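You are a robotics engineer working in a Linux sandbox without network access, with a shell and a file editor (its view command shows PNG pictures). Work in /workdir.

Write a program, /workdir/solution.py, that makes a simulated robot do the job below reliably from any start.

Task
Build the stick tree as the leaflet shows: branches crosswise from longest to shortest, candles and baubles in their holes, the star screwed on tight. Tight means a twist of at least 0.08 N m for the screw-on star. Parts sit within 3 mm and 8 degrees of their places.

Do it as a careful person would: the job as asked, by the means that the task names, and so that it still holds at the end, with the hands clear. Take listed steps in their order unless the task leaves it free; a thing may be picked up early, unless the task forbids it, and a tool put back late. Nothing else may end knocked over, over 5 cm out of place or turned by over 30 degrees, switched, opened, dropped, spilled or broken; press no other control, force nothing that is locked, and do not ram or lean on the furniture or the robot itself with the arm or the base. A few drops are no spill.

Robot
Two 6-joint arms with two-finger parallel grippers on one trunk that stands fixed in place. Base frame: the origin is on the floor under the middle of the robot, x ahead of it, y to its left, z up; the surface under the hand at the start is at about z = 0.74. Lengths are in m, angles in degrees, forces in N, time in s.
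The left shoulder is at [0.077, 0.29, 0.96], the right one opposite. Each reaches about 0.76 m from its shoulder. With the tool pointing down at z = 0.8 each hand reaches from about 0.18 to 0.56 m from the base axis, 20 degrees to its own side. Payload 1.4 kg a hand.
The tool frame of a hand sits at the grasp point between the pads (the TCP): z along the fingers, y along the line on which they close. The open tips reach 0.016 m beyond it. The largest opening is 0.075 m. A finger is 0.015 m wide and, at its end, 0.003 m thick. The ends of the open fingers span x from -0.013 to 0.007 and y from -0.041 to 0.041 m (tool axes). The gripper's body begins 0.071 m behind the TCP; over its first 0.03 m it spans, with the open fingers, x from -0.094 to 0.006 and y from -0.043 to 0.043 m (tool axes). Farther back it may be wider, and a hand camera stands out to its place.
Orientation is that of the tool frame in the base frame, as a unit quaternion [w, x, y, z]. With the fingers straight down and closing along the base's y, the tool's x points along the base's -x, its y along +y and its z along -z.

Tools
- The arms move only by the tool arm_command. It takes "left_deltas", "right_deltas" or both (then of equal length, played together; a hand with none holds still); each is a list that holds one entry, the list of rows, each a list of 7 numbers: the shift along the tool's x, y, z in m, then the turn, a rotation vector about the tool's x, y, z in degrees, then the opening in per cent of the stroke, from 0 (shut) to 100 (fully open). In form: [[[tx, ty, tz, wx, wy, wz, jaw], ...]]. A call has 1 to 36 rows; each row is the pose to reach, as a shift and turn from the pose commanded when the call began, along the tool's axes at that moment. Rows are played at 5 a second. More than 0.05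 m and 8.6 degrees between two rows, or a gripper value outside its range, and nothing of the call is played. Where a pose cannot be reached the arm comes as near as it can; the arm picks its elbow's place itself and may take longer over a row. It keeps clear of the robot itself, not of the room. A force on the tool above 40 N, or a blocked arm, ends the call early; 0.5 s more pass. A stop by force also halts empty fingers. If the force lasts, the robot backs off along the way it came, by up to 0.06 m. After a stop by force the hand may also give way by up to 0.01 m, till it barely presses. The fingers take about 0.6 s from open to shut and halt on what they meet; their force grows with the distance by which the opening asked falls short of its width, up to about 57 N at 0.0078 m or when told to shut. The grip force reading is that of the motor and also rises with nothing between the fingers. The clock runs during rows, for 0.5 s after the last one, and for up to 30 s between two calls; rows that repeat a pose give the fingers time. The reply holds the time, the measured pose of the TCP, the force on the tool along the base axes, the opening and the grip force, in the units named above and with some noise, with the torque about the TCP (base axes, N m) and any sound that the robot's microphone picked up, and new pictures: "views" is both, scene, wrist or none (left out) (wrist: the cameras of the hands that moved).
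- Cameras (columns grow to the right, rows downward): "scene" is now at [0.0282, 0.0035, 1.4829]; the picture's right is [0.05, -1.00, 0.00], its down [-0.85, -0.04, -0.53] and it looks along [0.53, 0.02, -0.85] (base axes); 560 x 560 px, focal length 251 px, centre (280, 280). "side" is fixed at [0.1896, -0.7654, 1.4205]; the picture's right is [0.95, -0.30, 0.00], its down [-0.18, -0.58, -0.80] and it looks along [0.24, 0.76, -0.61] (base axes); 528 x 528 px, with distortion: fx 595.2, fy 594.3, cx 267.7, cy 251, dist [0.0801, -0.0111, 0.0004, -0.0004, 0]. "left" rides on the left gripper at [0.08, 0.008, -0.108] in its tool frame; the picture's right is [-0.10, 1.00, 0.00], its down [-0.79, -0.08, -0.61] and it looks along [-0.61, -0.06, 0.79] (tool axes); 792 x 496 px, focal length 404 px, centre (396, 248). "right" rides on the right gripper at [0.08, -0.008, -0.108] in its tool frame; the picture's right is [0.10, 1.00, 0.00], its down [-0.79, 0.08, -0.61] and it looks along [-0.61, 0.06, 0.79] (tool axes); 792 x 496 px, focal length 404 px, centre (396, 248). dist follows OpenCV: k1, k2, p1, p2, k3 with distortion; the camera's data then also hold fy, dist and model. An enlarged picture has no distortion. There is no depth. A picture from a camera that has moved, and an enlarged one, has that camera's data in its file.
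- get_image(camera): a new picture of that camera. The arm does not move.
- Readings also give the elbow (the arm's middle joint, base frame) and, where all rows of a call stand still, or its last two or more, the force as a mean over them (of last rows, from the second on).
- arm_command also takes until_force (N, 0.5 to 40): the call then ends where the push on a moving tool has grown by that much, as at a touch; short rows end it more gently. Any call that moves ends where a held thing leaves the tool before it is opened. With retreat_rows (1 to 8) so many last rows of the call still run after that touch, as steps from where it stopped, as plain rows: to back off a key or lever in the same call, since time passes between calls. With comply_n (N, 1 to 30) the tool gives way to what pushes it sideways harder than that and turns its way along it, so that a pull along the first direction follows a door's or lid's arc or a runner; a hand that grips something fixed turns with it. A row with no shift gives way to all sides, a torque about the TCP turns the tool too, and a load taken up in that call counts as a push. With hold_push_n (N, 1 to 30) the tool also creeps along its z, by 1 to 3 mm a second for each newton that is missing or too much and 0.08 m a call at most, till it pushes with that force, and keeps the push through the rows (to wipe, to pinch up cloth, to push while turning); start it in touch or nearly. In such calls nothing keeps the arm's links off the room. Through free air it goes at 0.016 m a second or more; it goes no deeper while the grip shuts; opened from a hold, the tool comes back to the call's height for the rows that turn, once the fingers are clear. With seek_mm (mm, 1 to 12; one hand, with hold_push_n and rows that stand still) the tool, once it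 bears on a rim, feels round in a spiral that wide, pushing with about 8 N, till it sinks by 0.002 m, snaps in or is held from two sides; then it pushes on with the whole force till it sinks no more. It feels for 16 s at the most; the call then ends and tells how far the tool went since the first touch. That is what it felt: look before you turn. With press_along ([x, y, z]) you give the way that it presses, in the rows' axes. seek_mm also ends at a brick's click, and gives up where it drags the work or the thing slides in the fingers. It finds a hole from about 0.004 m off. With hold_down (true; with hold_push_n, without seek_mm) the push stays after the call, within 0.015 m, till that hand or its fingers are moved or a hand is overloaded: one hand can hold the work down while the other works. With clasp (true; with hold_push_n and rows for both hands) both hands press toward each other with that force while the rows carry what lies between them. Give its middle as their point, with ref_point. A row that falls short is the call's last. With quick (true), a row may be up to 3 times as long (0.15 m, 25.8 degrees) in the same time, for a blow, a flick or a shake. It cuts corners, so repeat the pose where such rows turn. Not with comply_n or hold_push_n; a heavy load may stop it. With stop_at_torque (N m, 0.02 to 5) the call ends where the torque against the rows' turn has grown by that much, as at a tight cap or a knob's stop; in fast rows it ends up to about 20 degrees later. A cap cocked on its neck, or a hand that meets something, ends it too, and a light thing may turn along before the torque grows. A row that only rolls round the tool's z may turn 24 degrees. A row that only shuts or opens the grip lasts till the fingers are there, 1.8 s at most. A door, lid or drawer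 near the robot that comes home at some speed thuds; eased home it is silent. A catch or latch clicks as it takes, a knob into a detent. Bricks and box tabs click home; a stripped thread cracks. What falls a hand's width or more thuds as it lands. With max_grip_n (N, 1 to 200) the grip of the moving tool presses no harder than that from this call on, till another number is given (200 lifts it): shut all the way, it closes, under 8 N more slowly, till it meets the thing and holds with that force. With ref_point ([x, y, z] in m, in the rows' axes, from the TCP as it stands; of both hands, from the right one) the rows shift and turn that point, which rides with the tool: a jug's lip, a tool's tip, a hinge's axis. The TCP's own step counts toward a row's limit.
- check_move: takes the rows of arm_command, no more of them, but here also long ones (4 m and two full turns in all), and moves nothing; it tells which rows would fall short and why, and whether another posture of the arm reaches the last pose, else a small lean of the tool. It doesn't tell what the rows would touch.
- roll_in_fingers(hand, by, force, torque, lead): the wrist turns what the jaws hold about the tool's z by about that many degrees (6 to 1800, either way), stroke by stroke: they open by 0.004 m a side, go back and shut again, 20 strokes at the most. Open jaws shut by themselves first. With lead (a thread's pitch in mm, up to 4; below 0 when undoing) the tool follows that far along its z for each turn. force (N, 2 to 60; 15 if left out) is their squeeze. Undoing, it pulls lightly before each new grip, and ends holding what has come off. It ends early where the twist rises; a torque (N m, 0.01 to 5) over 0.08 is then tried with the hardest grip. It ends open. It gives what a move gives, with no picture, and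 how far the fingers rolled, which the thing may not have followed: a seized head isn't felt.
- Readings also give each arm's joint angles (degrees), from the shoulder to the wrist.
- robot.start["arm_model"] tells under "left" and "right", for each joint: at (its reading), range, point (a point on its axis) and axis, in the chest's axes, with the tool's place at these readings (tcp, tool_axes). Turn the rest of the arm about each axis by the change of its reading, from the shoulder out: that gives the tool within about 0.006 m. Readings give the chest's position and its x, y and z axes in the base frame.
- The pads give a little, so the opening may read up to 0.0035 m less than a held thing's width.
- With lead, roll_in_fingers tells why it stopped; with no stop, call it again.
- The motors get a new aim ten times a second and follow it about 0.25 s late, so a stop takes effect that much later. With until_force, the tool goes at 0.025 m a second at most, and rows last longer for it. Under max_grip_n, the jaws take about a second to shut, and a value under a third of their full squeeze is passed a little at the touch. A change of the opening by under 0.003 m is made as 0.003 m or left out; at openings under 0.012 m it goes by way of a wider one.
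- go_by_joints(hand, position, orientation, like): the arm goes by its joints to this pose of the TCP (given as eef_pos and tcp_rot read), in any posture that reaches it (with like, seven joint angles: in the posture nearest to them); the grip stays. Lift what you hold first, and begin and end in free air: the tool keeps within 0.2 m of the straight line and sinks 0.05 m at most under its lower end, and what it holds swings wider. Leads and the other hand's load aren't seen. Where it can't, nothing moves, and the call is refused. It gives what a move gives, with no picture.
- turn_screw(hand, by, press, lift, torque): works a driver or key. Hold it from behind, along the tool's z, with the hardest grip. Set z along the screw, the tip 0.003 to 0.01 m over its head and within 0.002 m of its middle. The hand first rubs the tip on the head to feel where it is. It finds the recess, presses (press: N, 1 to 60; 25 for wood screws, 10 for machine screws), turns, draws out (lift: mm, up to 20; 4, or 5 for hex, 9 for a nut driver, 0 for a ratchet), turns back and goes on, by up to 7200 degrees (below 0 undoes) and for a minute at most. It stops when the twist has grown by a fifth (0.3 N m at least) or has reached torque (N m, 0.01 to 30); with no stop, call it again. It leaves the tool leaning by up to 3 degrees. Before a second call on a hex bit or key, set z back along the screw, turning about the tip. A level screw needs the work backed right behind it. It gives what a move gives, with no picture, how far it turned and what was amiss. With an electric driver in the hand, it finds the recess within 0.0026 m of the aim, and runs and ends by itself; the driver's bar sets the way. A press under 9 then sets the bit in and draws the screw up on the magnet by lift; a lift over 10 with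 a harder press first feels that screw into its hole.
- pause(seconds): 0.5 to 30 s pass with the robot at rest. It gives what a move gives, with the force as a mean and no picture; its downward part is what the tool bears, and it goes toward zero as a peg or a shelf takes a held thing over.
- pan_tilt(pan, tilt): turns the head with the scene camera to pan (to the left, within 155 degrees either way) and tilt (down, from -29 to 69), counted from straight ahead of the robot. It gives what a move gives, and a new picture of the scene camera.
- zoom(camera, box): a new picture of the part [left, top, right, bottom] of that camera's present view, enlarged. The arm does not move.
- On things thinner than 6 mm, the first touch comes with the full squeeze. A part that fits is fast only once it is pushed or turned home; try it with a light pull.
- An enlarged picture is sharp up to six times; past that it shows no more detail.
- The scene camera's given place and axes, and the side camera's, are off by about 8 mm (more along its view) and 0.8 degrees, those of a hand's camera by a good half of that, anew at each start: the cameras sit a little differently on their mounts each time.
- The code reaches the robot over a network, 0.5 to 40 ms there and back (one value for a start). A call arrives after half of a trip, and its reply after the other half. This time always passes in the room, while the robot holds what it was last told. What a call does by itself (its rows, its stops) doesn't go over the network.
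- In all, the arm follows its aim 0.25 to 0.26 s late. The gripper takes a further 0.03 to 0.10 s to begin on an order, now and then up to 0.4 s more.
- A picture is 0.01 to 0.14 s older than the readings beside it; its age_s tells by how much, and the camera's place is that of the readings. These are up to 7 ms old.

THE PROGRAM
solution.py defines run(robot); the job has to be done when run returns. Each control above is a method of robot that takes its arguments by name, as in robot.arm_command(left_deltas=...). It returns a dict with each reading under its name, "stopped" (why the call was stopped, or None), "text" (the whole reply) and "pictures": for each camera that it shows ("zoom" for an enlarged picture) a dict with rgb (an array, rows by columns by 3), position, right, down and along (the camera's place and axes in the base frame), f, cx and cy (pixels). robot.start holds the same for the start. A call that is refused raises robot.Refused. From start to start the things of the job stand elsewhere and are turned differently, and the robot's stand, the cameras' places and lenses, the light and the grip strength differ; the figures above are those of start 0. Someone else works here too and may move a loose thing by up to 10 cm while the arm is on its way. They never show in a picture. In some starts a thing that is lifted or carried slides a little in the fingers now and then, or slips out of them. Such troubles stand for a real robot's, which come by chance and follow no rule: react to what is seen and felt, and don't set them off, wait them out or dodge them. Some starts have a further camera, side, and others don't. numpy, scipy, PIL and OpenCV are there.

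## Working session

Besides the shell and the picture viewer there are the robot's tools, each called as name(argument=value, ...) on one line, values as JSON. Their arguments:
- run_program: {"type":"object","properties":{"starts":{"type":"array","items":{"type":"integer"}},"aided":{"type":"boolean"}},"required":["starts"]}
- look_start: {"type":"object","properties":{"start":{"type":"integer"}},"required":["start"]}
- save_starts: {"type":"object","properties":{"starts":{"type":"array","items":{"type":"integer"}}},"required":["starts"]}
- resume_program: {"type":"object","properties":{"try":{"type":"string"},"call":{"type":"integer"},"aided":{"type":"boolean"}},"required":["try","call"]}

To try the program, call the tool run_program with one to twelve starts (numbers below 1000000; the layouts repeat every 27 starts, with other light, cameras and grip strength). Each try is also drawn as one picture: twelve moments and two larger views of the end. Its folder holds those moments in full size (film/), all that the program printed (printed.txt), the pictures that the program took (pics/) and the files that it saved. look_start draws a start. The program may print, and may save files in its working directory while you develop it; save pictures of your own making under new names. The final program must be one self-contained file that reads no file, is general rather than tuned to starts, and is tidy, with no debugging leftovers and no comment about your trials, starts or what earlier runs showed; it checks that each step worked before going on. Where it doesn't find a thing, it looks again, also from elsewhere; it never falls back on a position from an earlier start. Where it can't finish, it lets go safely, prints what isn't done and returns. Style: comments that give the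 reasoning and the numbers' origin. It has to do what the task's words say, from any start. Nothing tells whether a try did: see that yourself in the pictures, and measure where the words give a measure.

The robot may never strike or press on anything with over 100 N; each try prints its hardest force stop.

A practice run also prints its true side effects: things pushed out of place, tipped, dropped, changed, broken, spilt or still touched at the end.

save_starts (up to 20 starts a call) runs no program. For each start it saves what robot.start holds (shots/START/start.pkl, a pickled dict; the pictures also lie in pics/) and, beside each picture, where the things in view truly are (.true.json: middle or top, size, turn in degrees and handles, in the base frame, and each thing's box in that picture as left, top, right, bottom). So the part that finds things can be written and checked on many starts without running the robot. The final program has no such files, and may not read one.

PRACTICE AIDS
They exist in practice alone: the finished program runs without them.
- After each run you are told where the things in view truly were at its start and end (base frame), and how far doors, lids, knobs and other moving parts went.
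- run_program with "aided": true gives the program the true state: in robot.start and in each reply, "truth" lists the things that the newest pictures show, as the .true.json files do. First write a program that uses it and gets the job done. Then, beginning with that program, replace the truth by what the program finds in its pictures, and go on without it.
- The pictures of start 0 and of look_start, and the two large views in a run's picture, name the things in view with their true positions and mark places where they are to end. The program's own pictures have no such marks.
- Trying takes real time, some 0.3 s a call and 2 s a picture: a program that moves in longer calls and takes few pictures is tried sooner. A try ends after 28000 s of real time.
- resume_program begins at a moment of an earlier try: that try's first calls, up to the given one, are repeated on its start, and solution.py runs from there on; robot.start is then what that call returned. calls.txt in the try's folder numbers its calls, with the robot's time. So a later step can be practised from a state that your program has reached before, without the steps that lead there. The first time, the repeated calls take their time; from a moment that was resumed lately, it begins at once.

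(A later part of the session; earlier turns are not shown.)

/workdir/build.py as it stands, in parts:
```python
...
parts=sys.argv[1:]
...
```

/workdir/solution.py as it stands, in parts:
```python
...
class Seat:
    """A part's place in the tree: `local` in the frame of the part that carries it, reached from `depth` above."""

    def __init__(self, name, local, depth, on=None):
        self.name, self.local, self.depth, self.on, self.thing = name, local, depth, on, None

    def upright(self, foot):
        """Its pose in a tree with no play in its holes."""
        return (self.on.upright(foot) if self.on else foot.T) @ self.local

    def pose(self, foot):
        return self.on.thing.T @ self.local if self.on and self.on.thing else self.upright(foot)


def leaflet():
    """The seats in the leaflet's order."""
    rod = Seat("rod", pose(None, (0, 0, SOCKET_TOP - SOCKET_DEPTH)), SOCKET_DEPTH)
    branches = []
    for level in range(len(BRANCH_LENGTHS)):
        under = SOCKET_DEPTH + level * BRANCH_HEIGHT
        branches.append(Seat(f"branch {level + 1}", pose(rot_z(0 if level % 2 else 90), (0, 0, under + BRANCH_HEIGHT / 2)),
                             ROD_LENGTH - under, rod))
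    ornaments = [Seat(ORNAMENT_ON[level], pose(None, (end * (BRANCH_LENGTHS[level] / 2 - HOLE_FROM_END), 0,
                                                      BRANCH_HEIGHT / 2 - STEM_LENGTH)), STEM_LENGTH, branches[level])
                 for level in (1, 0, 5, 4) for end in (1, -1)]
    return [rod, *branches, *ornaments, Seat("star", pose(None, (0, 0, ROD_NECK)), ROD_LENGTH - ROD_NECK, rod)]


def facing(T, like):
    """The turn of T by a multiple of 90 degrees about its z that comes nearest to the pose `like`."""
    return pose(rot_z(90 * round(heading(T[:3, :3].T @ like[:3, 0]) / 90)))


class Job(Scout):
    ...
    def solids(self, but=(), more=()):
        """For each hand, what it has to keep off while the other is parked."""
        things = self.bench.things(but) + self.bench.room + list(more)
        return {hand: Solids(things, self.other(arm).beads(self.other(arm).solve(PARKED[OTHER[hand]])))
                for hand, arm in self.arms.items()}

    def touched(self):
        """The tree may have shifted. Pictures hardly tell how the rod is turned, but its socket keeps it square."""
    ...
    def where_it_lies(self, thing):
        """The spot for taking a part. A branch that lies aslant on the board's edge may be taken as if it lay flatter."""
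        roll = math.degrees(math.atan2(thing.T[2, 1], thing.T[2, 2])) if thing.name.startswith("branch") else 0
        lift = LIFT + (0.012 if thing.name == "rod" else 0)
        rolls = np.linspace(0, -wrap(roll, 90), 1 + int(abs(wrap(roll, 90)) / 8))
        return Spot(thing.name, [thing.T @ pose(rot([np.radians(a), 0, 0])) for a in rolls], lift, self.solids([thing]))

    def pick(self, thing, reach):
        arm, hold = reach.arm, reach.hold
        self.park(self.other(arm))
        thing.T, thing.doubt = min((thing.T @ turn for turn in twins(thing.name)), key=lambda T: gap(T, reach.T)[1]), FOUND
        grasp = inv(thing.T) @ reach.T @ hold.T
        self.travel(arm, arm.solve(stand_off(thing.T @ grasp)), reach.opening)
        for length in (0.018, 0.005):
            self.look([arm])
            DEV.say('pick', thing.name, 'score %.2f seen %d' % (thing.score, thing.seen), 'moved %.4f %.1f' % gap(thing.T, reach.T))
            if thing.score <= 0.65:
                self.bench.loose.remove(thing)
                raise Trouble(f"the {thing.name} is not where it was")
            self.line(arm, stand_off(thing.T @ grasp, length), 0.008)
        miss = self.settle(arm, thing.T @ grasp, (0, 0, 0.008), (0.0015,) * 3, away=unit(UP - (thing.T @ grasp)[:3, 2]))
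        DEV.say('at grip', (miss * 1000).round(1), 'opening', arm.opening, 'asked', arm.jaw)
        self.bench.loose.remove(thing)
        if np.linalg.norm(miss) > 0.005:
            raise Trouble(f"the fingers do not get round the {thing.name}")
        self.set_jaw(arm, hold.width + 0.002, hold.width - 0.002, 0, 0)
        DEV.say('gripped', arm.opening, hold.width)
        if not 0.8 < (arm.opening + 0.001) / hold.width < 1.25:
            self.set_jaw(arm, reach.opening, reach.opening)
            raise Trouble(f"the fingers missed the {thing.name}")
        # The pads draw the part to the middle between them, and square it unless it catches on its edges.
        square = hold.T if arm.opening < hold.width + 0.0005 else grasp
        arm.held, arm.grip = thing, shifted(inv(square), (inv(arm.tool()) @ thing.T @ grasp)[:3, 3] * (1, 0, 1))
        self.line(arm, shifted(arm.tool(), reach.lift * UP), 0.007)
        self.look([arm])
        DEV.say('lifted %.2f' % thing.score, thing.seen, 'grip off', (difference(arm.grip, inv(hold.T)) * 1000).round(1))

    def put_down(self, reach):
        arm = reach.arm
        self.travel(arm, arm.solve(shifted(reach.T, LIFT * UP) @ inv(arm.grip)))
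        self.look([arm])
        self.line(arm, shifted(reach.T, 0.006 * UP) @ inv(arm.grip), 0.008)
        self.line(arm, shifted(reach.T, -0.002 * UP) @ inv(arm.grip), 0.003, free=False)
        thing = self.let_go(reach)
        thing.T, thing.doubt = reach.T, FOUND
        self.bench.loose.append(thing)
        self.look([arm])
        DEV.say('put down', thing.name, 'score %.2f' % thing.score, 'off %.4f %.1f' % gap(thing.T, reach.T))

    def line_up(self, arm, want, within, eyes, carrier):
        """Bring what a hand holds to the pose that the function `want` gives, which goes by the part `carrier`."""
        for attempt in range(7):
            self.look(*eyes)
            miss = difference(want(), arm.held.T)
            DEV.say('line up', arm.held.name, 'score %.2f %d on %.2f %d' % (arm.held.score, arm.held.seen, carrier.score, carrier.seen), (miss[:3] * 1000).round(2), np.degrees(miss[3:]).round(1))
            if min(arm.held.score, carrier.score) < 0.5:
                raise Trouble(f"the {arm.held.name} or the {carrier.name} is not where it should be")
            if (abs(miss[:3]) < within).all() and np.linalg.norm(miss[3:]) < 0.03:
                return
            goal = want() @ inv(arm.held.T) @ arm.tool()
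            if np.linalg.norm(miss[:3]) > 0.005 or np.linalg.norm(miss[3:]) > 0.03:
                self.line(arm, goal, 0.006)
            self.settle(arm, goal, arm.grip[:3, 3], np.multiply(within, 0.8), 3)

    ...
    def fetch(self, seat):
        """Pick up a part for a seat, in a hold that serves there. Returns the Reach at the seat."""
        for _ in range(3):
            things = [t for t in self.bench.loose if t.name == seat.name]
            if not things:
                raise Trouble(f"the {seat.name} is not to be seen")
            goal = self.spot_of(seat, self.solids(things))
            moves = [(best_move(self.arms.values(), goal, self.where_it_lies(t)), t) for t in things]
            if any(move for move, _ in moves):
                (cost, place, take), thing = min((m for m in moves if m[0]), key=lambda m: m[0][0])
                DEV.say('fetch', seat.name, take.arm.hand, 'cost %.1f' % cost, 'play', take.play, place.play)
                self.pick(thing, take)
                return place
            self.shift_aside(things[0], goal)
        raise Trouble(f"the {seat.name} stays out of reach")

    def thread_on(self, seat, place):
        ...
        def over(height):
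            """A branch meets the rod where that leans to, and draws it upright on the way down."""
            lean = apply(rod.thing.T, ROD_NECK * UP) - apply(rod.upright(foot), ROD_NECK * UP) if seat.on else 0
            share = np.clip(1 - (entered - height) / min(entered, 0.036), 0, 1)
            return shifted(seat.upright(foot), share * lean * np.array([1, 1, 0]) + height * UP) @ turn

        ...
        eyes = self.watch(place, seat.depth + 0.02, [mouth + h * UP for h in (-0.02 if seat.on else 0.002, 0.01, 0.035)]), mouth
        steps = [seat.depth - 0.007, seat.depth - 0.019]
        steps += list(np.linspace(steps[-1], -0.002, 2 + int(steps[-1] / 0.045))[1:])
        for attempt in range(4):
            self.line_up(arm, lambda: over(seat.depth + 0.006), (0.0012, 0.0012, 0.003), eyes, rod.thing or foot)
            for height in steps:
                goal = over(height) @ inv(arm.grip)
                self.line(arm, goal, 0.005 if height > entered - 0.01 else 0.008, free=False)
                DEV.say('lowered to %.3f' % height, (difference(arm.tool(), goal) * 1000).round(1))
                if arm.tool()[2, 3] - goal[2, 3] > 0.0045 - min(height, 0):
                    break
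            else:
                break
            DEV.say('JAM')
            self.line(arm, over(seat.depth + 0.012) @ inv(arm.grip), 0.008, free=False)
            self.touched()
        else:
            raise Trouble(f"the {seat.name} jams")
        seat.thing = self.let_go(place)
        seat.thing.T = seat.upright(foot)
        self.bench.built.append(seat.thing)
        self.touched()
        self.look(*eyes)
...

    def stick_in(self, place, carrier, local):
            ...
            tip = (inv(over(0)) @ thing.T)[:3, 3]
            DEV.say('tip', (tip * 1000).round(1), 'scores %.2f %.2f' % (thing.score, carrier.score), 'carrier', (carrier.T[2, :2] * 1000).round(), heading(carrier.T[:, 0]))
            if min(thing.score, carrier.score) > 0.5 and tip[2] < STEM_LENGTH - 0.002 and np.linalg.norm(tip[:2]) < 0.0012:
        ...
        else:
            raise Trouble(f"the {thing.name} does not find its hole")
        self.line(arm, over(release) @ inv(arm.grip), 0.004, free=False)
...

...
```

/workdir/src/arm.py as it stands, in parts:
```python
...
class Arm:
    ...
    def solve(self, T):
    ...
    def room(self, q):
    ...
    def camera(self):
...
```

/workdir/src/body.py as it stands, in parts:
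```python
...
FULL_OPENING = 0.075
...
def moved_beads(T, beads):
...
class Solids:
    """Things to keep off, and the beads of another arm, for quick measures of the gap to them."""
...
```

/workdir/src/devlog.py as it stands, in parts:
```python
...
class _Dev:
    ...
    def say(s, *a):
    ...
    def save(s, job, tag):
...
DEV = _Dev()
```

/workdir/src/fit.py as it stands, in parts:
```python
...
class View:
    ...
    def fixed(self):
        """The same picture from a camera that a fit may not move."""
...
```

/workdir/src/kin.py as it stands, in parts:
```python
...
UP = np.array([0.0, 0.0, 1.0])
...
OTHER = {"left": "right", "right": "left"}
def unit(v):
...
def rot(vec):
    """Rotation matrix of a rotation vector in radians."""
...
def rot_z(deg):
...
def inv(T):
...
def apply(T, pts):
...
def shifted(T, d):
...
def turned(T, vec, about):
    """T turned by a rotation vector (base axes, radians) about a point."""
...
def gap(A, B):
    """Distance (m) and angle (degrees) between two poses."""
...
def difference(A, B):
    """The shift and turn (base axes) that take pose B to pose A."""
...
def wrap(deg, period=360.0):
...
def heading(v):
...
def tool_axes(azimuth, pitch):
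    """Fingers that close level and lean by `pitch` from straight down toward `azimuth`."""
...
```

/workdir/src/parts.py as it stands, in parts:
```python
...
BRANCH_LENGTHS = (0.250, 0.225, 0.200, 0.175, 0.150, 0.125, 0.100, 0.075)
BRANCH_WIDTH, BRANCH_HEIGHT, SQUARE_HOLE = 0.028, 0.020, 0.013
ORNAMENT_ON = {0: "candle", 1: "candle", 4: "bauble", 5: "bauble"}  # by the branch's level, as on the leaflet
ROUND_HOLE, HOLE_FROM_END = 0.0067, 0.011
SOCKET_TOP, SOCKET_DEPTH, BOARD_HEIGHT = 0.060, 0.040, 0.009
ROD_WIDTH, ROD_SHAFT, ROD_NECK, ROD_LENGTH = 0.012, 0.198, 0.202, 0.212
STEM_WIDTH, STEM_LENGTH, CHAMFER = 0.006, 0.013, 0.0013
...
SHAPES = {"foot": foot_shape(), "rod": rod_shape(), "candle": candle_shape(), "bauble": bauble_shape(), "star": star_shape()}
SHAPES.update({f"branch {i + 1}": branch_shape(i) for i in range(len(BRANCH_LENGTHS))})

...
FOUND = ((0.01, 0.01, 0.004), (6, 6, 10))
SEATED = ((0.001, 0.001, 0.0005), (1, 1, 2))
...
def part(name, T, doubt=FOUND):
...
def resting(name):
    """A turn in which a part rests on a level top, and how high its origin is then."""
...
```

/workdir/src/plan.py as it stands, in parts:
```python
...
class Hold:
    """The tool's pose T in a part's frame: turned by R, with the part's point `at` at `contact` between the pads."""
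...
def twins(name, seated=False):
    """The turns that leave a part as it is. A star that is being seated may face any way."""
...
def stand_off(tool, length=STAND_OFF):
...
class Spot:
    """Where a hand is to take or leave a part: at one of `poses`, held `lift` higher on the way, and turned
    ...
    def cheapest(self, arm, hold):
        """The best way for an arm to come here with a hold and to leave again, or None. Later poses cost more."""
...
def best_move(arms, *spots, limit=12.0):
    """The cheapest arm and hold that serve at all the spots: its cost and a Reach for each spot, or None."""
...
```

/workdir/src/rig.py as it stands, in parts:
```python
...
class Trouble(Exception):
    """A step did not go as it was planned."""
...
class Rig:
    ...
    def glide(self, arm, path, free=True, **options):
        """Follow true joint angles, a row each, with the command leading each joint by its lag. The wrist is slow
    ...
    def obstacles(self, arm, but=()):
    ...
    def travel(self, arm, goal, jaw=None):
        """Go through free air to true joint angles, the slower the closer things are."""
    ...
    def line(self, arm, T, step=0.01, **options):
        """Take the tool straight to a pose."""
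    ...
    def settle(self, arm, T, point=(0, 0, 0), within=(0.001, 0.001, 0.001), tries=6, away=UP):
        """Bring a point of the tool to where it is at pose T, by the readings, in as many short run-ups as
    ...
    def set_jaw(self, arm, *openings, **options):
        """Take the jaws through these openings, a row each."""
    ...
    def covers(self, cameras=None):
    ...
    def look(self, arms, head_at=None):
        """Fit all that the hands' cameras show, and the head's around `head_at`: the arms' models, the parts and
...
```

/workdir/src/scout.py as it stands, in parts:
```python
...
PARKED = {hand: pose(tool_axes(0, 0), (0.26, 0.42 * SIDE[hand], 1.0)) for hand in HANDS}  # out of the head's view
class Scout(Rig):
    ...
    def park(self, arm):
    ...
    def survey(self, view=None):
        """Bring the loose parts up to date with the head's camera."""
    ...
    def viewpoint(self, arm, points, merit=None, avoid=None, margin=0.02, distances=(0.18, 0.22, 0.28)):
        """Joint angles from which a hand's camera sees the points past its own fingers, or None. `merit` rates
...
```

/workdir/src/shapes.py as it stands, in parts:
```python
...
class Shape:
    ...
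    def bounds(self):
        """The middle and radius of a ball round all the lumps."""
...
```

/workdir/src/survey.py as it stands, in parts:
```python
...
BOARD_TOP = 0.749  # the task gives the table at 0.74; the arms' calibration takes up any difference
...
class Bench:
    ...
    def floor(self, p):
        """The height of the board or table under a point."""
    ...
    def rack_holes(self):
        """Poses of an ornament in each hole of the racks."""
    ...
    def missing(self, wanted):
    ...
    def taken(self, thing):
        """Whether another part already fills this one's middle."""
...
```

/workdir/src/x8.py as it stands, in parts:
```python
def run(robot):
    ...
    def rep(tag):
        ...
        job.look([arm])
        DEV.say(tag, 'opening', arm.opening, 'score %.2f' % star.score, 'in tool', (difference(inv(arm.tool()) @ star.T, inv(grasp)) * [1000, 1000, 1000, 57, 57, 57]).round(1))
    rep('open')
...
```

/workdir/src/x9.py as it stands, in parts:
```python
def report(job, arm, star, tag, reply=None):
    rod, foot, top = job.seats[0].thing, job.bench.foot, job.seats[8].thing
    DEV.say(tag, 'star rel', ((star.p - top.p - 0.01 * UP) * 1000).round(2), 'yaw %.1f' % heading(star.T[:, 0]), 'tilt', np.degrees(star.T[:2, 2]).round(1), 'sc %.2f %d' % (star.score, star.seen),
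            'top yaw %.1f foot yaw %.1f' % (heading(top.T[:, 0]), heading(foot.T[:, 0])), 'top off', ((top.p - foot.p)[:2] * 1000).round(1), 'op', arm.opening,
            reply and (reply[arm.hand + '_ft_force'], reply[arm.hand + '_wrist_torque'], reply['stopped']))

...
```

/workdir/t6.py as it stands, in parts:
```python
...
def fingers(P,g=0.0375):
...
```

```bash
cd /workdir; cp -r src src_bak7; cat > src/handle.py <<'EOF'
# ---------------------------------------------------------------- taking parts up and setting them down

LIFT = 0.033  # clears all that lies on the table, and keeps a branch below the tree's lowest
ORNAMENTS = ("candle", "bauble")


def hole_spot(name, T, solids):
    """A hole in which an ornament ends at pose T. It is let go a little higher, and slides down the rest."""
    return Spot(name, [T @ pose(None, h * UP) for h in (0.003, 0.007)], 0.018, solids, True)


def lies(thing):
    return thing.name in ORNAMENTS and thing.T[2, 2] < 0.8


class Handler(Scout):
    """Moves single parts."""

    def solids(self, but=(), more=()):
        """For each hand, what it has to keep off while the other is parked."""
        things = self.bench.things(but) + self.bench.room + list(more)
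        return {hand: Solids(things, self.other(arm).beads(self.other(arm).solve(PARKED[OTHER[hand]])))
                for hand, arm in self.arms.items()}

    def where_it_lies(self, thing, but=(), more=()):
        """The spot for taking a part. A branch that lies aslant on the board's edge may be taken as if it lay flatter."""
        roll = math.degrees(math.atan2(thing.T[2, 1], thing.T[2, 2])) if thing.name.startswith("branch") else 0
        lift = LIFT + (0.012 if thing.name == "rod" else 0)
        rolls = np.linspace(0, -wrap(roll, 90), 1 + int(abs(wrap(roll, 90)) / 8))
        return Spot(thing.name, [thing.T @ pose(rot([np.radians(a), 0, 0])) for a in rolls], lift,
                    self.solids([thing, *but], more))

    def see_close(self, arm, thing, sure):
        """Measure a part that a hand is about to take; someone may have moved it."""
        before = thing.T
        self.look([arm])
        if thing.name == "bauble" and not sure:
            self.bench.find_stem(self.views[0].fixed(), thing, self.covers())
        DEV.say('pick', thing.name, 'score %.2f seen %d' % (thing.score, thing.seen), 'moved %.4f %.1f' % gap(thing.T, before), 'up %.2f' % thing.T[2, 2])
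        if thing.score <= 0.65:
            self.bench.loose.remove(thing)
            raise Trouble(f"the {thing.name} is not where it was")
        return abs(apply(thing.T, thing.shape.beads[:, :3]) - apply(before, thing.shape.beads[:, :3])).max()

    def pick(self, thing, reach):
        arm, hold = reach.arm, reach.hold
        self.park(self.other(arm))
        for attempt in range(3):
            thing.T = min((thing.T @ turn for turn in twins(thing.name)), key=lambda T: gap(T, reach.T)[1])
            thing.doubt, grasp = FOUND, inv(thing.T) @ reach.T @ hold.T
            self.travel(arm, arm.solve(stand_off(thing.T @ grasp)), reach.opening)
            if self.see_close(arm, thing, attempt > 0) < 0.004:
                break
            reach = self.where_it_lies(thing).cheapest(arm, hold, MEASURED)
            if reach is None:
                raise Trouble(f"the {thing.name} lies otherwise than it seemed")
        else:
            raise Trouble(f"the {thing.name} does not keep still")
        self.line(arm, stand_off(thing.T @ grasp, 0.018), 0.008)
        self.see_close(arm, thing, True)
        self.line(arm, stand_off(thing.T @ grasp, 0.005), 0.008)
        miss = self.settle(arm, thing.T @ grasp, (0, 0, 0.008), (0.0015,) * 3, away=way_out(thing.T @ grasp))
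        DEV.say('at grip', (miss * 1000).round(1), 'opening', arm.opening, 'asked', arm.jaw)
        self.bench.loose.remove(thing)
        if np.linalg.norm(miss) > 0.005:
            raise Trouble(f"the fingers do not get round the {thing.name}")
        self.set_jaw(arm, hold.width + 0.002, hold.width - 0.002, 0, 0)
        DEV.say('gripped', arm.opening, hold.width)
        if not 0.8 < (arm.opening + 0.001) / hold.width < 1.25:
            self.set_jaw(arm, reach.opening, reach.opening)
            raise Trouble(f"the fingers missed the {thing.name}")
        # The pads draw the part to the middle between them, and square it unless it catches on its edges.
        square = hold.T if arm.opening < hold.width + 0.0005 else grasp
        arm.held, arm.grip = thing, shifted(inv(square), (inv(arm.tool()) @ thing.T @ grasp)[:3, 3] * (1, 0, 1))
        self.line(arm, shifted(arm.tool(), reach.lift * UP), 0.007)
        self.look([arm])
        DEV.say('lifted %.2f' % thing.score, thing.seen, 'grip off', (difference(arm.grip, inv(hold.T)) * 1000).round(1))

    def present_hold(self, arm):
        back = inv(arm.grip)
        return Hold(back[:3, :3], back[:3, 3], np.zeros(3), arm.opening + 0.001, 0)  # the pads give a millimetre

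    def carry(self, arm, spot):
        """Bring what a hand holds over a spot, and return the Reach there. The part may slide on the way, so
        it arrives well above the spot if there is room, and is measured again."""
        for _ in range(3):
            reach, grip = spot.cheapest(arm, self.present_hold(arm), MEASURED), arm.grip
            if reach is None:
                break
            above = [arm.solve(shifted(reach.T, (reach.lift + h) * UP) @ inv(grip)) for h in (0.023, 0.013, 0.006, 0)]
            self.travel(arm, next((q for q in above if arm.room(q) > 2 and self.obstacles(arm).gap(arm.beads(q)) > 0.006), above[-1]))
            self.look([arm])
            far, turn = gap(grip, arm.grip)
            DEV.say('carried', arm.held.name, 'score %.2f' % arm.held.score, 'slid %.4f %.1f' % (far, turn), 'cost %.1f' % reach.cost, 'play', reach.play)
            if far < 0.004 and turn < 4:
                return reach
        raise Trouble(f"the {arm.held.name} sits badly in the fingers")

    def let_go(self, reach):
        arm = reach.arm
        thing, arm.held = arm.held, None
        self.set_jaw(arm, reach.hold.width - 0.002, reach.opening, reach.opening)
        self.line(arm, stand_off(arm.tool()), 0.008)
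        return thing

    def watch(self, arm, tools, points):
        """Bring the other hand's camera to where it sees the points from another side, clear of an arm that is
        to pass through the poses `tools`. Returns the hands that see."""
        watcher, way = self.other(arm), [arm.solve(T) for T in tools] + [arm.q]
        carried = arm.carried(min(FULL_OPENING, arm.opening + 0.016))
        swept = np.vstack([arm.beads(q, carried) for q in way if q is not None]) + (0, 0, 0, 0.008)
        across = tools[0][:3, 1]
        q = self.viewpoint(watcher, points, lambda sight: 0.2 * (0.3 + abs(unit(sight) @ across)) / np.linalg.norm(sight), swept)
        if q is None:
            return [arm]
        self.travel(watcher, q, FULL_OPENING)
        return [arm, watcher]

    def line_up(self, arm, want, within, eyes, carrier):
        """Bring what a hand holds to the pose that the function `want` gives, which goes by the part `carrier`."""
        for attempt in range(7):
            self.look(*eyes)
            miss = difference(want(), arm.held.T)
            DEV.say('line up', arm.held.name, 'score %.2f %d on %.2f %d' % (arm.held.score, arm.held.seen, carrier.score, carrier.seen), (miss[:3] * 1000).round(2), np.degrees(miss[3:]).round(1))
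            if min(arm.held.score, carrier.score) < 0.5:
                raise Trouble(f"the {arm.held.name} or the {carrier.name} is not where it should be")
            if (abs(miss[:3]) < within).all() and np.linalg.norm(miss[3:]) < 0.03:
                return
            goal = want() @ inv(arm.held.T) @ arm.tool()
            if np.linalg.norm(miss[:3]) > 0.005 or np.linalg.norm(miss[3:]) > 0.03:
                self.line(arm, goal, 0.006)
            self.settle(arm, goal, arm.grip[:3, 3], np.multiply(within, 0.8), 3)

    def stick_in(self, arm, spot, carrier, local, depth=STEM_LENGTH):
        """Set a stem into a hole, or the star's sleeve over its stud, and keep hold of it. `local` is the part's
        pose there in the frame of the part `carrier`. Returns the Reach, and the eyes that watch."""
        thing, reach = arm.held, self.carry(arm, spot)
        turn = pose(rot_z(heading((carrier.T @ local)[:3, :3].T @ reach.T[:3, 0])))
        release = (inv(spot.poses[0][0]) @ reach.T)[2, 3] + (0.003 if thing.name in ORNAMENTS else depth - SLEEVE_SLIDE - 0.001)

        def over(height):
            return carrier.T @ local @ pose(None, height * UP) @ turn

        eyes = self.watch(arm, reach.tools(), [over(depth + h)[:3, 3] for h in (-0.004 * (thing.name == "star") + 0.001, 0.008, 0.02)]), None
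        for attempt in range(8):
            # The chamfer finds the hole from 1.3 mm off. In one short step from there it has no time to stray.
            self.line_up(arm, lambda: over(depth + 0.0035), (0.0006, 0.0006, 0.0015), eyes, carrier)
            self.line(arm, over(depth - 0.0045) @ inv(arm.grip), free=False)
            self.bench.touched()
            self.look(*eyes)
            tip = (inv(over(0)) @ thing.T)[:3, 3]
            DEV.say('tip', (tip * 1000).round(1), 'scores %.2f %.2f' % (thing.score, carrier.score), 'carrier', (carrier.T[2, :2] * 1000).round(), heading(carrier.T[:, 0]))
            if min(thing.score, carrier.score) > 0.5 and tip[2] < depth - 0.002 and np.linalg.norm(tip[:2]) < 0.0016:
                break
            self.line(arm, shifted(arm.tool(), 0.011 * UP), 0.006, free=False)
            self.bench.touched()
        else:
            raise Trouble(f"the {thing.name} does not find its hole")
        self.line(arm, over(release) @ inv(arm.grip), 0.004, free=False)
        self.bench.touched()
        return reach, eyes

    def free_poses(self, thing):
        """Poses in which a part could rest clear of other parts and of the tree to come, each with the rack in
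        whose hole it would stand, or None on the board or the table."""
        bench = self.bench
        lowest = [part(f"branch {i + 1}", bench.foot.T @ pose(rot_z(90 - 90 * i))) for i in range(2)]
        near = Solids([t for t in bench.things([thing]) if t.name not in ("board", "rack")] + lowest)
        for rack, T in bench.rack_holes() if thing.name in ORNAMENTS else ():
            if near.gap(moved_beads(T, thing.shape.beads)) > 0.015 and gap(T, thing.T)[0] > 0.005:
                yield T, rack
        near = Solids([t for t in bench.things([thing]) if t.name != "board"] + lowest)
        R, height = resting(thing.name)
        for _ in range(3000):
            p = np.array([self.rng.uniform(0.24, 0.58), self.rng.uniform(-0.38, 0.38), 0])
            T = pose(rot_z(self.rng.uniform(0, 360)) @ R)
            T[:3, 3] = p + (bench.floor(p) + height) * UP - T[:3, :3] @ thing.shape.bounds[0] * (1, 1, 0)
            beads = moved_beads(T, thing.shape.beads)
            level = {bench.floor(b[:3] + d) for b in beads[::3] for d in 0.012 * np.array([(1, 1, 0), (-1, -1, 0)])}
            x = apply(inv(bench.frame), beads[:, :3])[:, 0]
            if len(level) == 1 and -0.16 < x.min() and x.max() < 0.19 and near.gap(beads) > 0.025:
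                yield T, None

    def resting_spot(self, thing, T, rack):
        solids = self.solids([thing])
        if rack:
            return hole_spot(thing.name, T, solids)
        return Spot(thing.name, [shifted(T, h * UP) for h in (0, 0.003)], LIFT, solids)

    def put_down(self, arm, T, rack):
        """Leave what a hand holds at one of its free poses."""
        thing, spot = arm.held, self.resting_spot(arm.held, T, rack)
        if rack:
            reach, _ = self.stick_in(arm, spot, rack, inv(rack.T) @ T)
        else:
            reach = self.carry(arm, spot)
            self.line(arm, shifted(reach.T, 0.006 * UP) @ inv(arm.grip), 0.008)
            self.line(arm, shifted(reach.T, -0.002 * UP) @ inv(arm.grip), 0.003, free=False)
        self.let_go(reach)
        thing.T, thing.doubt = pose(reach.T[:3, :3], T[:3, 3]), SEATED if rack else FOUND
        self.bench.loose.append(thing)
        self.look([arm])
        DEV.say('put down', thing.name, 'score %.2f' % thing.score, 'off %.4f %.1f' % gap(thing.T, reach.T), 'rack' if rack else '')

    def plan_shift(self, thing, goals, but=(), more=(), anyhow=False):
        """A Reach at a part, and a free pose for it from where one hold will bring it to one of the spots `goals`,
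        once the things `but` are gone and `more` have come. With `anyhow` the pose need not be such a one."""
        arms, here, found = self.arms.values(), self.where_it_lies(thing), []
        if best_move(arms, here) is None:
            return None
        for T, rack in itertools.islice(self.free_poses(thing), 100):
            first = best_move(arms, here, self.resting_spot(thing, T, rack))
            there = first and self.where_it_lies(part(thing.name, T), [thing, *but], more)
            second = first and next(filter(None, (best_move(arms, goal, there, limit=9) for goal in goals)), None)
            if second or first and anyhow:
                # An ornament that stands is much easier to set into the tree than one that lies.
                found.append((first[0] + (second[0] if second else 100) - 20 * bool(rack), first[1], T, rack))
                if sum(cost < 50 for cost, *_ in found) == 4:
                    break
        return min(found, key=lambda f: f[0])[1:] if found else None

    def shift(self, thing, take, T, rack):
        DEV.say('shift', thing.name, take.arm.hand, thing.p.round(3), T[:3, 3].round(3), 'rack' if rack else '')
        self.pick(thing, take)
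        self.put_down(take.arm, T, rack)

    def draw_back(self, arm):
        """Get a hand clear of what it may touch: straight up with a part, and else back along the fingers."""
        solids = self.obstacles(arm)
        if arm.held:
            beads = moved_beads(arm.tool() @ arm.grip, arm.held.shape.beads)
            height = next((h for h in np.arange(0, 0.2, 0.005) if solids.gap(beads + (0, 0, h, 0)) > 0.005), 0)
            if height:
                self.line(arm, shifted(arm.tool(), (height + 0.005) * UP), 0.006, free=False)
        elif solids.gap(arm.beads()) < 0.012:
            if arm.jaw < arm.opening + 0.001:
                self.set_jaw(arm, *2 * [arm.opening + 0.008], max_grip_n=200)
            self.line(arm, stand_off(arm.tool()), 0.008, free=False)

    def empty_hands(self):
        for arm in self.arms.values():
            self.draw_back(arm)
        for arm in self.arms.values():
            if arm.held:
                self.park(self.other(arm))
                self.look([arm])
                for T, rack in itertools.islice(self.free_poses(arm.held), 300):
                    if self.resting_spot(arm.held, T, rack).cheapest(arm, self.present_hold(arm), 0.8):
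                        self.put_down(arm, T, rack)
                        break
                else:
                    raise Trouble(f"there is no place for the {arm.held.name}")
EOF
cat > src/job.py <<'EOF'
# ---------------------------------------------------------------- the job

SWING = 90  # the hand turns the star this far at a time; its tips and its faces take turns between the pads


class Seat:
    """A part's place in the tree: `local` in the frame of the part that carries it, reached from `depth` above."""

    def __init__(self, name, local, depth, on=None):
        self.name, self.local, self.depth, self.on, self.thing = name, local, depth, on, None

    def upright(self, foot):
        """Its pose in a tree with no play in its holes."""
        return (self.on.upright(foot) if self.on else foot.T) @ self.local

    def pose(self, foot):
        """Its pose on the part that carries it. Pictures hardly tell how the rod leans once the branches hide it."""
        return self.on.thing.T @ self.local if self.on and self.on.on and self.on.thing else self.upright(foot)


def leaflet():
    """The seats in the leaflet's order. Of the ornaments those at the back come first, while there is most room."""
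    rod = Seat("rod", pose(None, (0, 0, SOCKET_TOP - SOCKET_DEPTH)), SOCKET_DEPTH)
    branches = []
    for level in range(len(BRANCH_LENGTHS)):
        under = SOCKET_DEPTH + level * BRANCH_HEIGHT
        branches.append(Seat(f"branch {level + 1}", pose(rot_z(0 if level % 2 else 90), (0, 0, under + BRANCH_HEIGHT / 2)),
                             ROD_LENGTH - under, rod))
    ornaments = [Seat(ORNAMENT_ON[level], pose(None, (end * (BRANCH_LENGTHS[level] / 2 - HOLE_FROM_END), 0,
                                                      BRANCH_HEIGHT / 2 - STEM_LENGTH)), STEM_LENGTH, branches[level])
                 for level in (1, 0, 5, 4) for end in (1, -1)]
    star = Seat("star", pose(None, (0, 0, BRANCH_HEIGHT / 2 + STAR_SEAT)), branches[-1].depth - BRANCH_HEIGHT - STAR_SEAT, branches[-1])
    return [rod, *branches, *ornaments, star]


def facing(T, like):
    """The turn of T by a multiple of 90 degrees about its z that comes nearest to the pose `like`."""
    return pose(rot_z(90 * round(heading(T[:3, :3].T @ like[:3, 0]) / 90)))


def eased(start, end):
    """Angles from start to end, 6 degrees apart on the average, that set off and stop gently."""
    n = 1 + int(abs(end - start) / 6) + 2 * (abs(end - start) > 15)
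    return start + (end - start) * (1 - np.cos(np.linspace(0, np.pi, n + 1)[1:])) / 2


class Job(Handler):

    def __init__(self, robot):
        super().__init__(robot)
        self.seats, self.tight = leaflet(), False
        self.safe = {}  # the poses at which parts were found to stay within reach

    def empty_seats(self, name=None):
        return [seat for seat in self.seats if seat.thing is None and name in (None, seat.name)]

    def spot_of(self, seat, solids):
        T = seat.pose(self.bench.foot)
        if seat.name in ORNAMENTS:
            return hole_spot(seat.name, T, solids)
        if seat.name == "star":
            return Spot(seat.name, [shifted(T, (seat.depth - SLEEVE_SLIDE) * UP)], 0.016, solids, True, SWING)
        return Spot(seat.name, [T], seat.depth + 0.012, solids, True)

    # ---- getting hold of the next part

    def outlook(self, thing):
        """The loose parts that will be gone when a part's turn comes, and the parts of the tree that will have come."""
        empty = self.empty_seats()
        before = empty[:[seat.name for seat in empty].index(thing.name)]
        names = [seat.name for seat in before] + [thing.name]
        return ([t for t in self.bench.loose if t.name in names],
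                [part(seat.name, seat.upright(self.bench.foot)) for seat in before])

    def make_room(self):
        """Move the parts away that the growing tree would put out of reach, while they can still be taken."""
        for thing in list(self.bench.loose):
            if thing in self.safe and gap(thing.T, self.safe[thing])[0] < 0.006 or thing not in self.bench.loose:
                continue
            gone, come = self.outlook(thing)
            if come and best_move(self.arms.values(), self.where_it_lies(thing, gone, come), limit=6) is None:
                goals = [self.spot_of(seat, self.solids(gone, come)) for seat in self.empty_seats(thing.name)[-2:]]
                plan = self.plan_shift(thing, goals, gone, come)
                DEV.say('endangered', thing.name, thing.p.round(3), bool(plan))
                if plan is None:
                    continue
                self.shift(thing, *plan)
            self.safe[thing] = thing.T

    def fetch(self, seats):
        """Pick up a part in a hold that serves at one of the seats, and return the arm and that seat. Ornaments
        that lie go first, as few seats suit them. A part is laid down afresh if no hold serves."""
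        arms, name = self.arms.values(), seats[0].name
        for _ in range(5):
            things = [t for t in self.bench.loose if t.name == name]
            goals = [self.spot_of(seat, self.solids(things)) for seat in seats]
            for group, wanted in (([t for t in things if lies(t)], len(seats)), ([t for t in things if not lies(t)], 1)):
                spots = [self.where_it_lies(t) for t in group]
                for seat, goal in zip(seats[:wanted], goals):
                    moves = [(move, t) for t, spot in zip(group, spots) if (move := best_move(arms, goal, spot))]
                    if moves:
                        (cost, place, take), thing = min(moves, key=lambda m: m[0][0])
                        DEV.say('fetch', name, self.seats.index(seat), take.arm.hand, 'cost %.1f' % cost, 'play', take.play, place.play)
                        self.pick(thing, take)
                        return take.arm, seat
                plans = ((t, self.plan_shift(t, goals[:wanted], anyhow=anyhow)) for anyhow in (False, True) for t in group)
                thing, plan = next((p for p in plans if p[1]), (None, None))
                if plan:
                    break
            else:
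                thing, plan = self.plan_clearing(things)
            self.shift(thing, *plan)
        raise Trouble(f"the {name} stays out of reach")

    def plan_clearing(self, things):
        """A part that is in the way of taking one of the things, and how to shift it."""
        for thing, other in itertools.product(things, self.bench.loose):
            near = other is not thing and Solids([other]).gap(moved_beads(thing.T, thing.shape.beads)) < 0.1
            if near and best_move(self.arms.values(), self.where_it_lies(thing, [other])):
                plan = self.plan_shift(other, [], anyhow=True)
                if plan:
                    return other, plan
        raise Trouble(f"there is no way to take the {things[0].name}")

    # ---- setting it into the tree

    def thread_on(self, arm, seat):
        """Lower the rod into its socket, or a branch over the rod. Returns the Reach, and the eyes that watch."""
        foot, rod = self.bench.foot, self.seats[0]
        reach = self.carry(arm, self.spot_of(seat, self.solids()))
        turn = facing(seat.upright(foot), reach.T)
        entered = seat.depth - (ROD_LENGTH - ROD_SHAFT)

        def over(height):
            """A branch meets the rod where that leans to, and draws it upright on the way down."""
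            lean = apply(rod.thing.T, ROD_NECK * UP) - apply(rod.upright(foot), ROD_NECK * UP) if seat.on else 0
            share = np.clip(1 - (entered - height) / min(entered, 0.036), 0, 1)
            return shifted(seat.upright(foot), share * lean * np.array([1, 1, 0]) + height * UP) @ turn

        mouth = over(seat.depth)[:3, 3] - (BRANCH_HEIGHT / 2 * UP if seat.on else 0)
        eyes = self.watch(arm, reach.tools(), [mouth + h * UP for h in (-0.02 if seat.on else 0.002, 0.01, 0.035)]), mouth
        steps = [seat.depth - 0.007, seat.depth - 0.019]
        steps += list(np.linspace(steps[-1], -0.002, 2 + int(steps[-1] / 0.045))[1:])
        for attempt in range(4):
            self.line_up(arm, lambda: over(seat.depth + 0.006), (0.0012, 0.0012, 0.003), eyes, rod.thing or foot)
            for height in steps:
                goal = over(height) @ inv(arm.grip)
                self.line(arm, goal, 0.005 if height > entered - 0.01 else 0.008, free=False)
                DEV.say('lowered to %.3f' % height, (difference(arm.tool(), goal) * 1000).round(1))
                if arm.tool()[2, 3] - goal[2, 3] > 0.0045 - min(height, 0):
                    break
            else:
                return reach, eyes
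            DEV.say('JAM')
            self.line(arm, over(seat.depth + 0.012) @ inv(arm.grip), 0.008, free=False)
            self.bench.touched()
        raise Trouble(f"the {seat.name} jams")

    def fill(self, seats):
        """Bring a part into one of these seats, and see that it sits there."""
        arm, seat = self.fetch(seats)
        thing = arm.held
        if seat.name in ORNAMENTS or seat.name == "star":
            reach, eyes = self.stick_in(arm, self.spot_of(seat, self.solids()), seat.on.thing, seat.local, seat.depth)
        else:
            reach, eyes = self.thread_on(arm, seat)
        T = seat.pose(self.bench.foot)
        if seat.name == "star":  # a quarter turn starts the thread before the fingers leave it
            tool = arm.tool()
            self.glide(arm, [arm.solve(turned(tool, np.radians(a) * UP, T[:3, 3])) for a in eased(0, -SWING)], free=False)
            T = arm.tool() @ arm.grip
        self.take_in(seat, thing, T)
        self.let_go(reach)
        self.look(*eyes)
        DEV.say('left', seat.name, '%.2f %d' % (thing.score, thing.seen), (difference(thing.T, seat.pose(self.bench.foot)) * 1000).round(1), 'foot', (difference(self.bench.foot.T, self.bench.frame) * 1000).round(1))
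        if not (self.sits(seat) or self.confirm(seat)):
            raise Trouble(f"the {seat.name} does not sit in its place")

    def take_in(self, seat, thing, T):
        seat.thing, thing.T = thing, T
        self.bench.built.append(thing)
        self.bench.touched()

    def sits(self, seat):
        """Whether the last look showed a seat's part in its place. The star may still be high on its thread."""
        off = inv(seat.pose(self.bench.foot)) @ seat.thing.T
        high = seat.depth - 0.002 if seat.name == "star" and not self.tight else 0.002
        aside = 0.0025 + (0 if seat.name in ORNAMENTS else 0.02 * (seat.thing.p[2] - BOARD_TOP))  # the rod leans in its socket
        return seat.thing.seen >= 12 and seat.thing.score > 0.6 and np.linalg.norm(off[:2, 3]) < aside and off[2, 3] < high and off[2, 2] > 0.99

    def confirm(self, seat):
        """Look at a seat's part from up to three sides. If it does not show in its place, the seat counts as empty."""
        middle, sights = apply(seat.thing.T, seat.thing.shape.bounds[0]), []
        points = middle + 0.02 * np.array([(0, 0, 0), (0, 0, 1)])
        for arm in 2 * sorted(self.arms.values(), key=lambda arm: np.linalg.norm(arm.shoulder - middle)):
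            self.park(self.other(arm))
            q = self.viewpoint(arm, points, lambda sight: 0.2 / np.linalg.norm(sight) - max([0] + [unit(sight) @ s for s in sights]), but=[seat.thing])
            if q is not None and len(sights) < 3:
                self.travel(arm, q, FULL_OPENING)
                sights.append(unit(middle - arm.camera().p))
                self.bench.touched()
                self.look([arm])
                DEV.say('confirm', seat.name, '%.2f %d' % (seat.thing.score, seat.thing.seen), (difference(seat.thing.T, seat.pose(self.bench.foot)) * 1000).round(1))
                if self.sits(seat):
                    return True
        self.bench.built.remove(seat.thing)
        seat.thing = None
        return False

    def screw_down(self):
        """Turn the star in strokes till it is tight.

        The wrist's torque reading is mostly friction, but the loose foot is a fine torque wrench: it slips on
        the board at about 0.17 N m, twice what is asked. So the last turns go in small steps, and end when
        the other hand's camera sees the foot begin to turn."""
        seat, foot = self.seats[-1], self.bench.foot
        star = seat.thing

        def tool(azimuth, lower=0.0):
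            """The pads lie at the level pair of tips, and go round the foot's axis, so that they don't drag the tree."""
            R = tool_axes(azimuth, 60)
            return pose(R, (*foot.p[:2], star.p[2] + STAR_TIPS - lower) - R @ (-0.004, 0, 0.006))

        def sweep(arm):
            return [tool(heading(foot.p - arm.shoulder) + a) for a in range(-45, 56, 20)]

        arm = max(self.arms.values(), key=lambda arm: min(arm.room(arm.solve(T)) for T in sweep(arm)) + 5 * (gap(arm.tool(), star.T)[0] < 0.12))
        end, now = heading(foot.p - arm.shoulder) - 45, None
        self.park(self.other(arm))
        heights, torques = [], []
        while not self.tight:
            start = end + 55 + wrap(heading(star.T[:, 0]) - end - 55, SWING)
            if now is None:
                self.travel(arm, arm.solve(stand_off(tool(start))), FULL_OPENING)
                corners = apply(foot.T, [(0.06 * x, 0.06 * y, 0.022) for x in (-1, 1) for y in (-1, 1)])
                eyes = self.watch(arm, sweep(arm), corners)
                self.line(arm, tool(start), 0.008)
            else:
                self.glide(arm, [arm.solve(tool(a)) for a in eased(now, start)])
            self.bench.touched()
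            star.doubt = ((0.002,) * 3, (2, 2, 6))
            self.look(eyes, None if len(eyes) > 1 else foot.p)
            heights.append((inv(seat.pose(foot)) @ star.T)[2, 3])
            DEV.say('stroke', len(heights), 'height %.2f' % (heights[-1] * 1000), 'score %.2f foot %.2f %d' % (star.score, foot.score, foot.seen), (difference(foot.T, self.bench.frame)[:2] * 1000).round(1), 'yaw %.1f' % heading(foot.T[:, 0]), 'top', ((seat.on.thing.p - foot.p)[:2] * 1000).round(1), 'tq', torques[-1:])
            # With a pitch of 1 mm, eight strokes bring it 2 mm down.
            if min(star.score, foot.score) < 0.5 or len(heights) > 8 and heights[-9] - heights[-1] < 0.0005:
                raise Trouble("the star does not follow its thread")
            self.set_jaw(arm, 0, 0, 0, max_grip_n=8)
            now, before, step = start, heading(foot.T[:, 0]), SWING + 10 if heights[-1] > 0.0007 else 10
            while now > end and not self.tight:
                angles = eased(now, max(end, now - step))
                reply = self.glide(arm, [arm.solve(tool(a, 0.0015)) for a in angles], free=False)
                star.T, now = pose(rot_z(angles[-1] - now) @ star.T[:3, :3], star.p), angles[-1]
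                torques.append(reply[arm.hand + "_wrist_torque"][2])
                if step <= 10:
                    self.bench.touched(4)
                    self.look(eyes[1:], None if len(eyes) > 1 else foot.p)
                    self.tight = foot.score > 0.65 and wrap(before - heading(foot.T[:, 0])) > 3.5
                    step = 3 if torques[-1] > np.median(torques) + 0.05 else step
                    DEV.say('   step', '%.0f' % (now - end), 'tq', torques[-1], 'foot %.2f' % foot.score, 'yaw %.1f' % heading(foot.T[:, 0]), 'op', arm.opening)
            self.set_jaw(arm, *3 * [FULL_OPENING], max_grip_n=200)
        self.line(arm, stand_off(arm.tool()), 0.008)

    # ---- the whole

    def account_for(self, name):
        """Look for parts of a name that are not known to be anywhere. One may have dropped into its seat."""
        for look_further in (self.survey, *[partial(self.try_seat, seat) for seat in self.empty_seats(name)], partial(self.search, name)):
            if name in self.bench.missing(self.wanted()):
                look_further()

    def try_seat(self, seat):
        DEV.say('try seat', self.seats.index(seat))
        T = self.spot_of(seat, self.solids()).poses[0][0] if seat.name == "star" else seat.pose(self.bench.foot)
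        self.take_in(seat, part(seat.name, T), T)
        self.confirm(seat)

    def inspect(self):
        """Whether every part of the finished tree shows in its place. The rod is hidden by then."""
        unseen = self.seats[:0:-1]
        while unseen:
            if not self.confirm(unseen[0]):
                return False
            unseen = [seat for seat in unseen if not self.sits(seat)]
        return True

    def next_step(self):
        """Do what is due, and return whether the tree is finished."""
        empty = self.empty_seats()
        if empty:
            name = empty[0].name
            self.account_for(name)
            if not any(t.name == name for t in self.bench.loose) and self.empty_seats(name):
                raise Trouble(f"the {name} is not to be seen")
            self.make_room()
            if self.empty_seats(name):
                self.fill(self.empty_seats(name))
        elif not self.tight:
            self.screw_down()
        else:
            return self.inspect()
        return False

    def build(self):
        """Go through the steps. After a trouble the hands are emptied and the table is looked over again."""
        troubles = []
        while len(troubles) < 8:
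            try:
                if troubles:
                    self.empty_hands()
                    self.survey()
                empty = len(self.empty_seats())
                if self.next_step():
                    return
                DEV.save(self, 'n%d' % len(self.bench.built))
                troubles = [] if len(self.empty_seats()) <= empty else troubles + ["a part has left its place"]
            except (Trouble, self.robot.Refused) as trouble:
                DEV.say('TROUBLE', trouble)
                troubles.append(trouble)
        raise Trouble(troubles[-1])
EOF
cat src/head.py; cat build.py
```

```text
import copy
import itertools
import math
from collections import Counter
from functools import cached_property, lru_cache

import cv2
import numpy as np
from scipy import ndimage, optimize
from scipy.spatial import ConvexHull
from scipy.spatial.distance import cdist
from scipy.spatial.transform import Rotation

import sys
parts=sys.argv[1:]
open('solution.py','w').write('\n\n'.join(open('src/%s.py'%p).read().strip('\n')+'\n' for p in parts))
import py_compile; py_compile.compile('solution.py',doraise=True)
```

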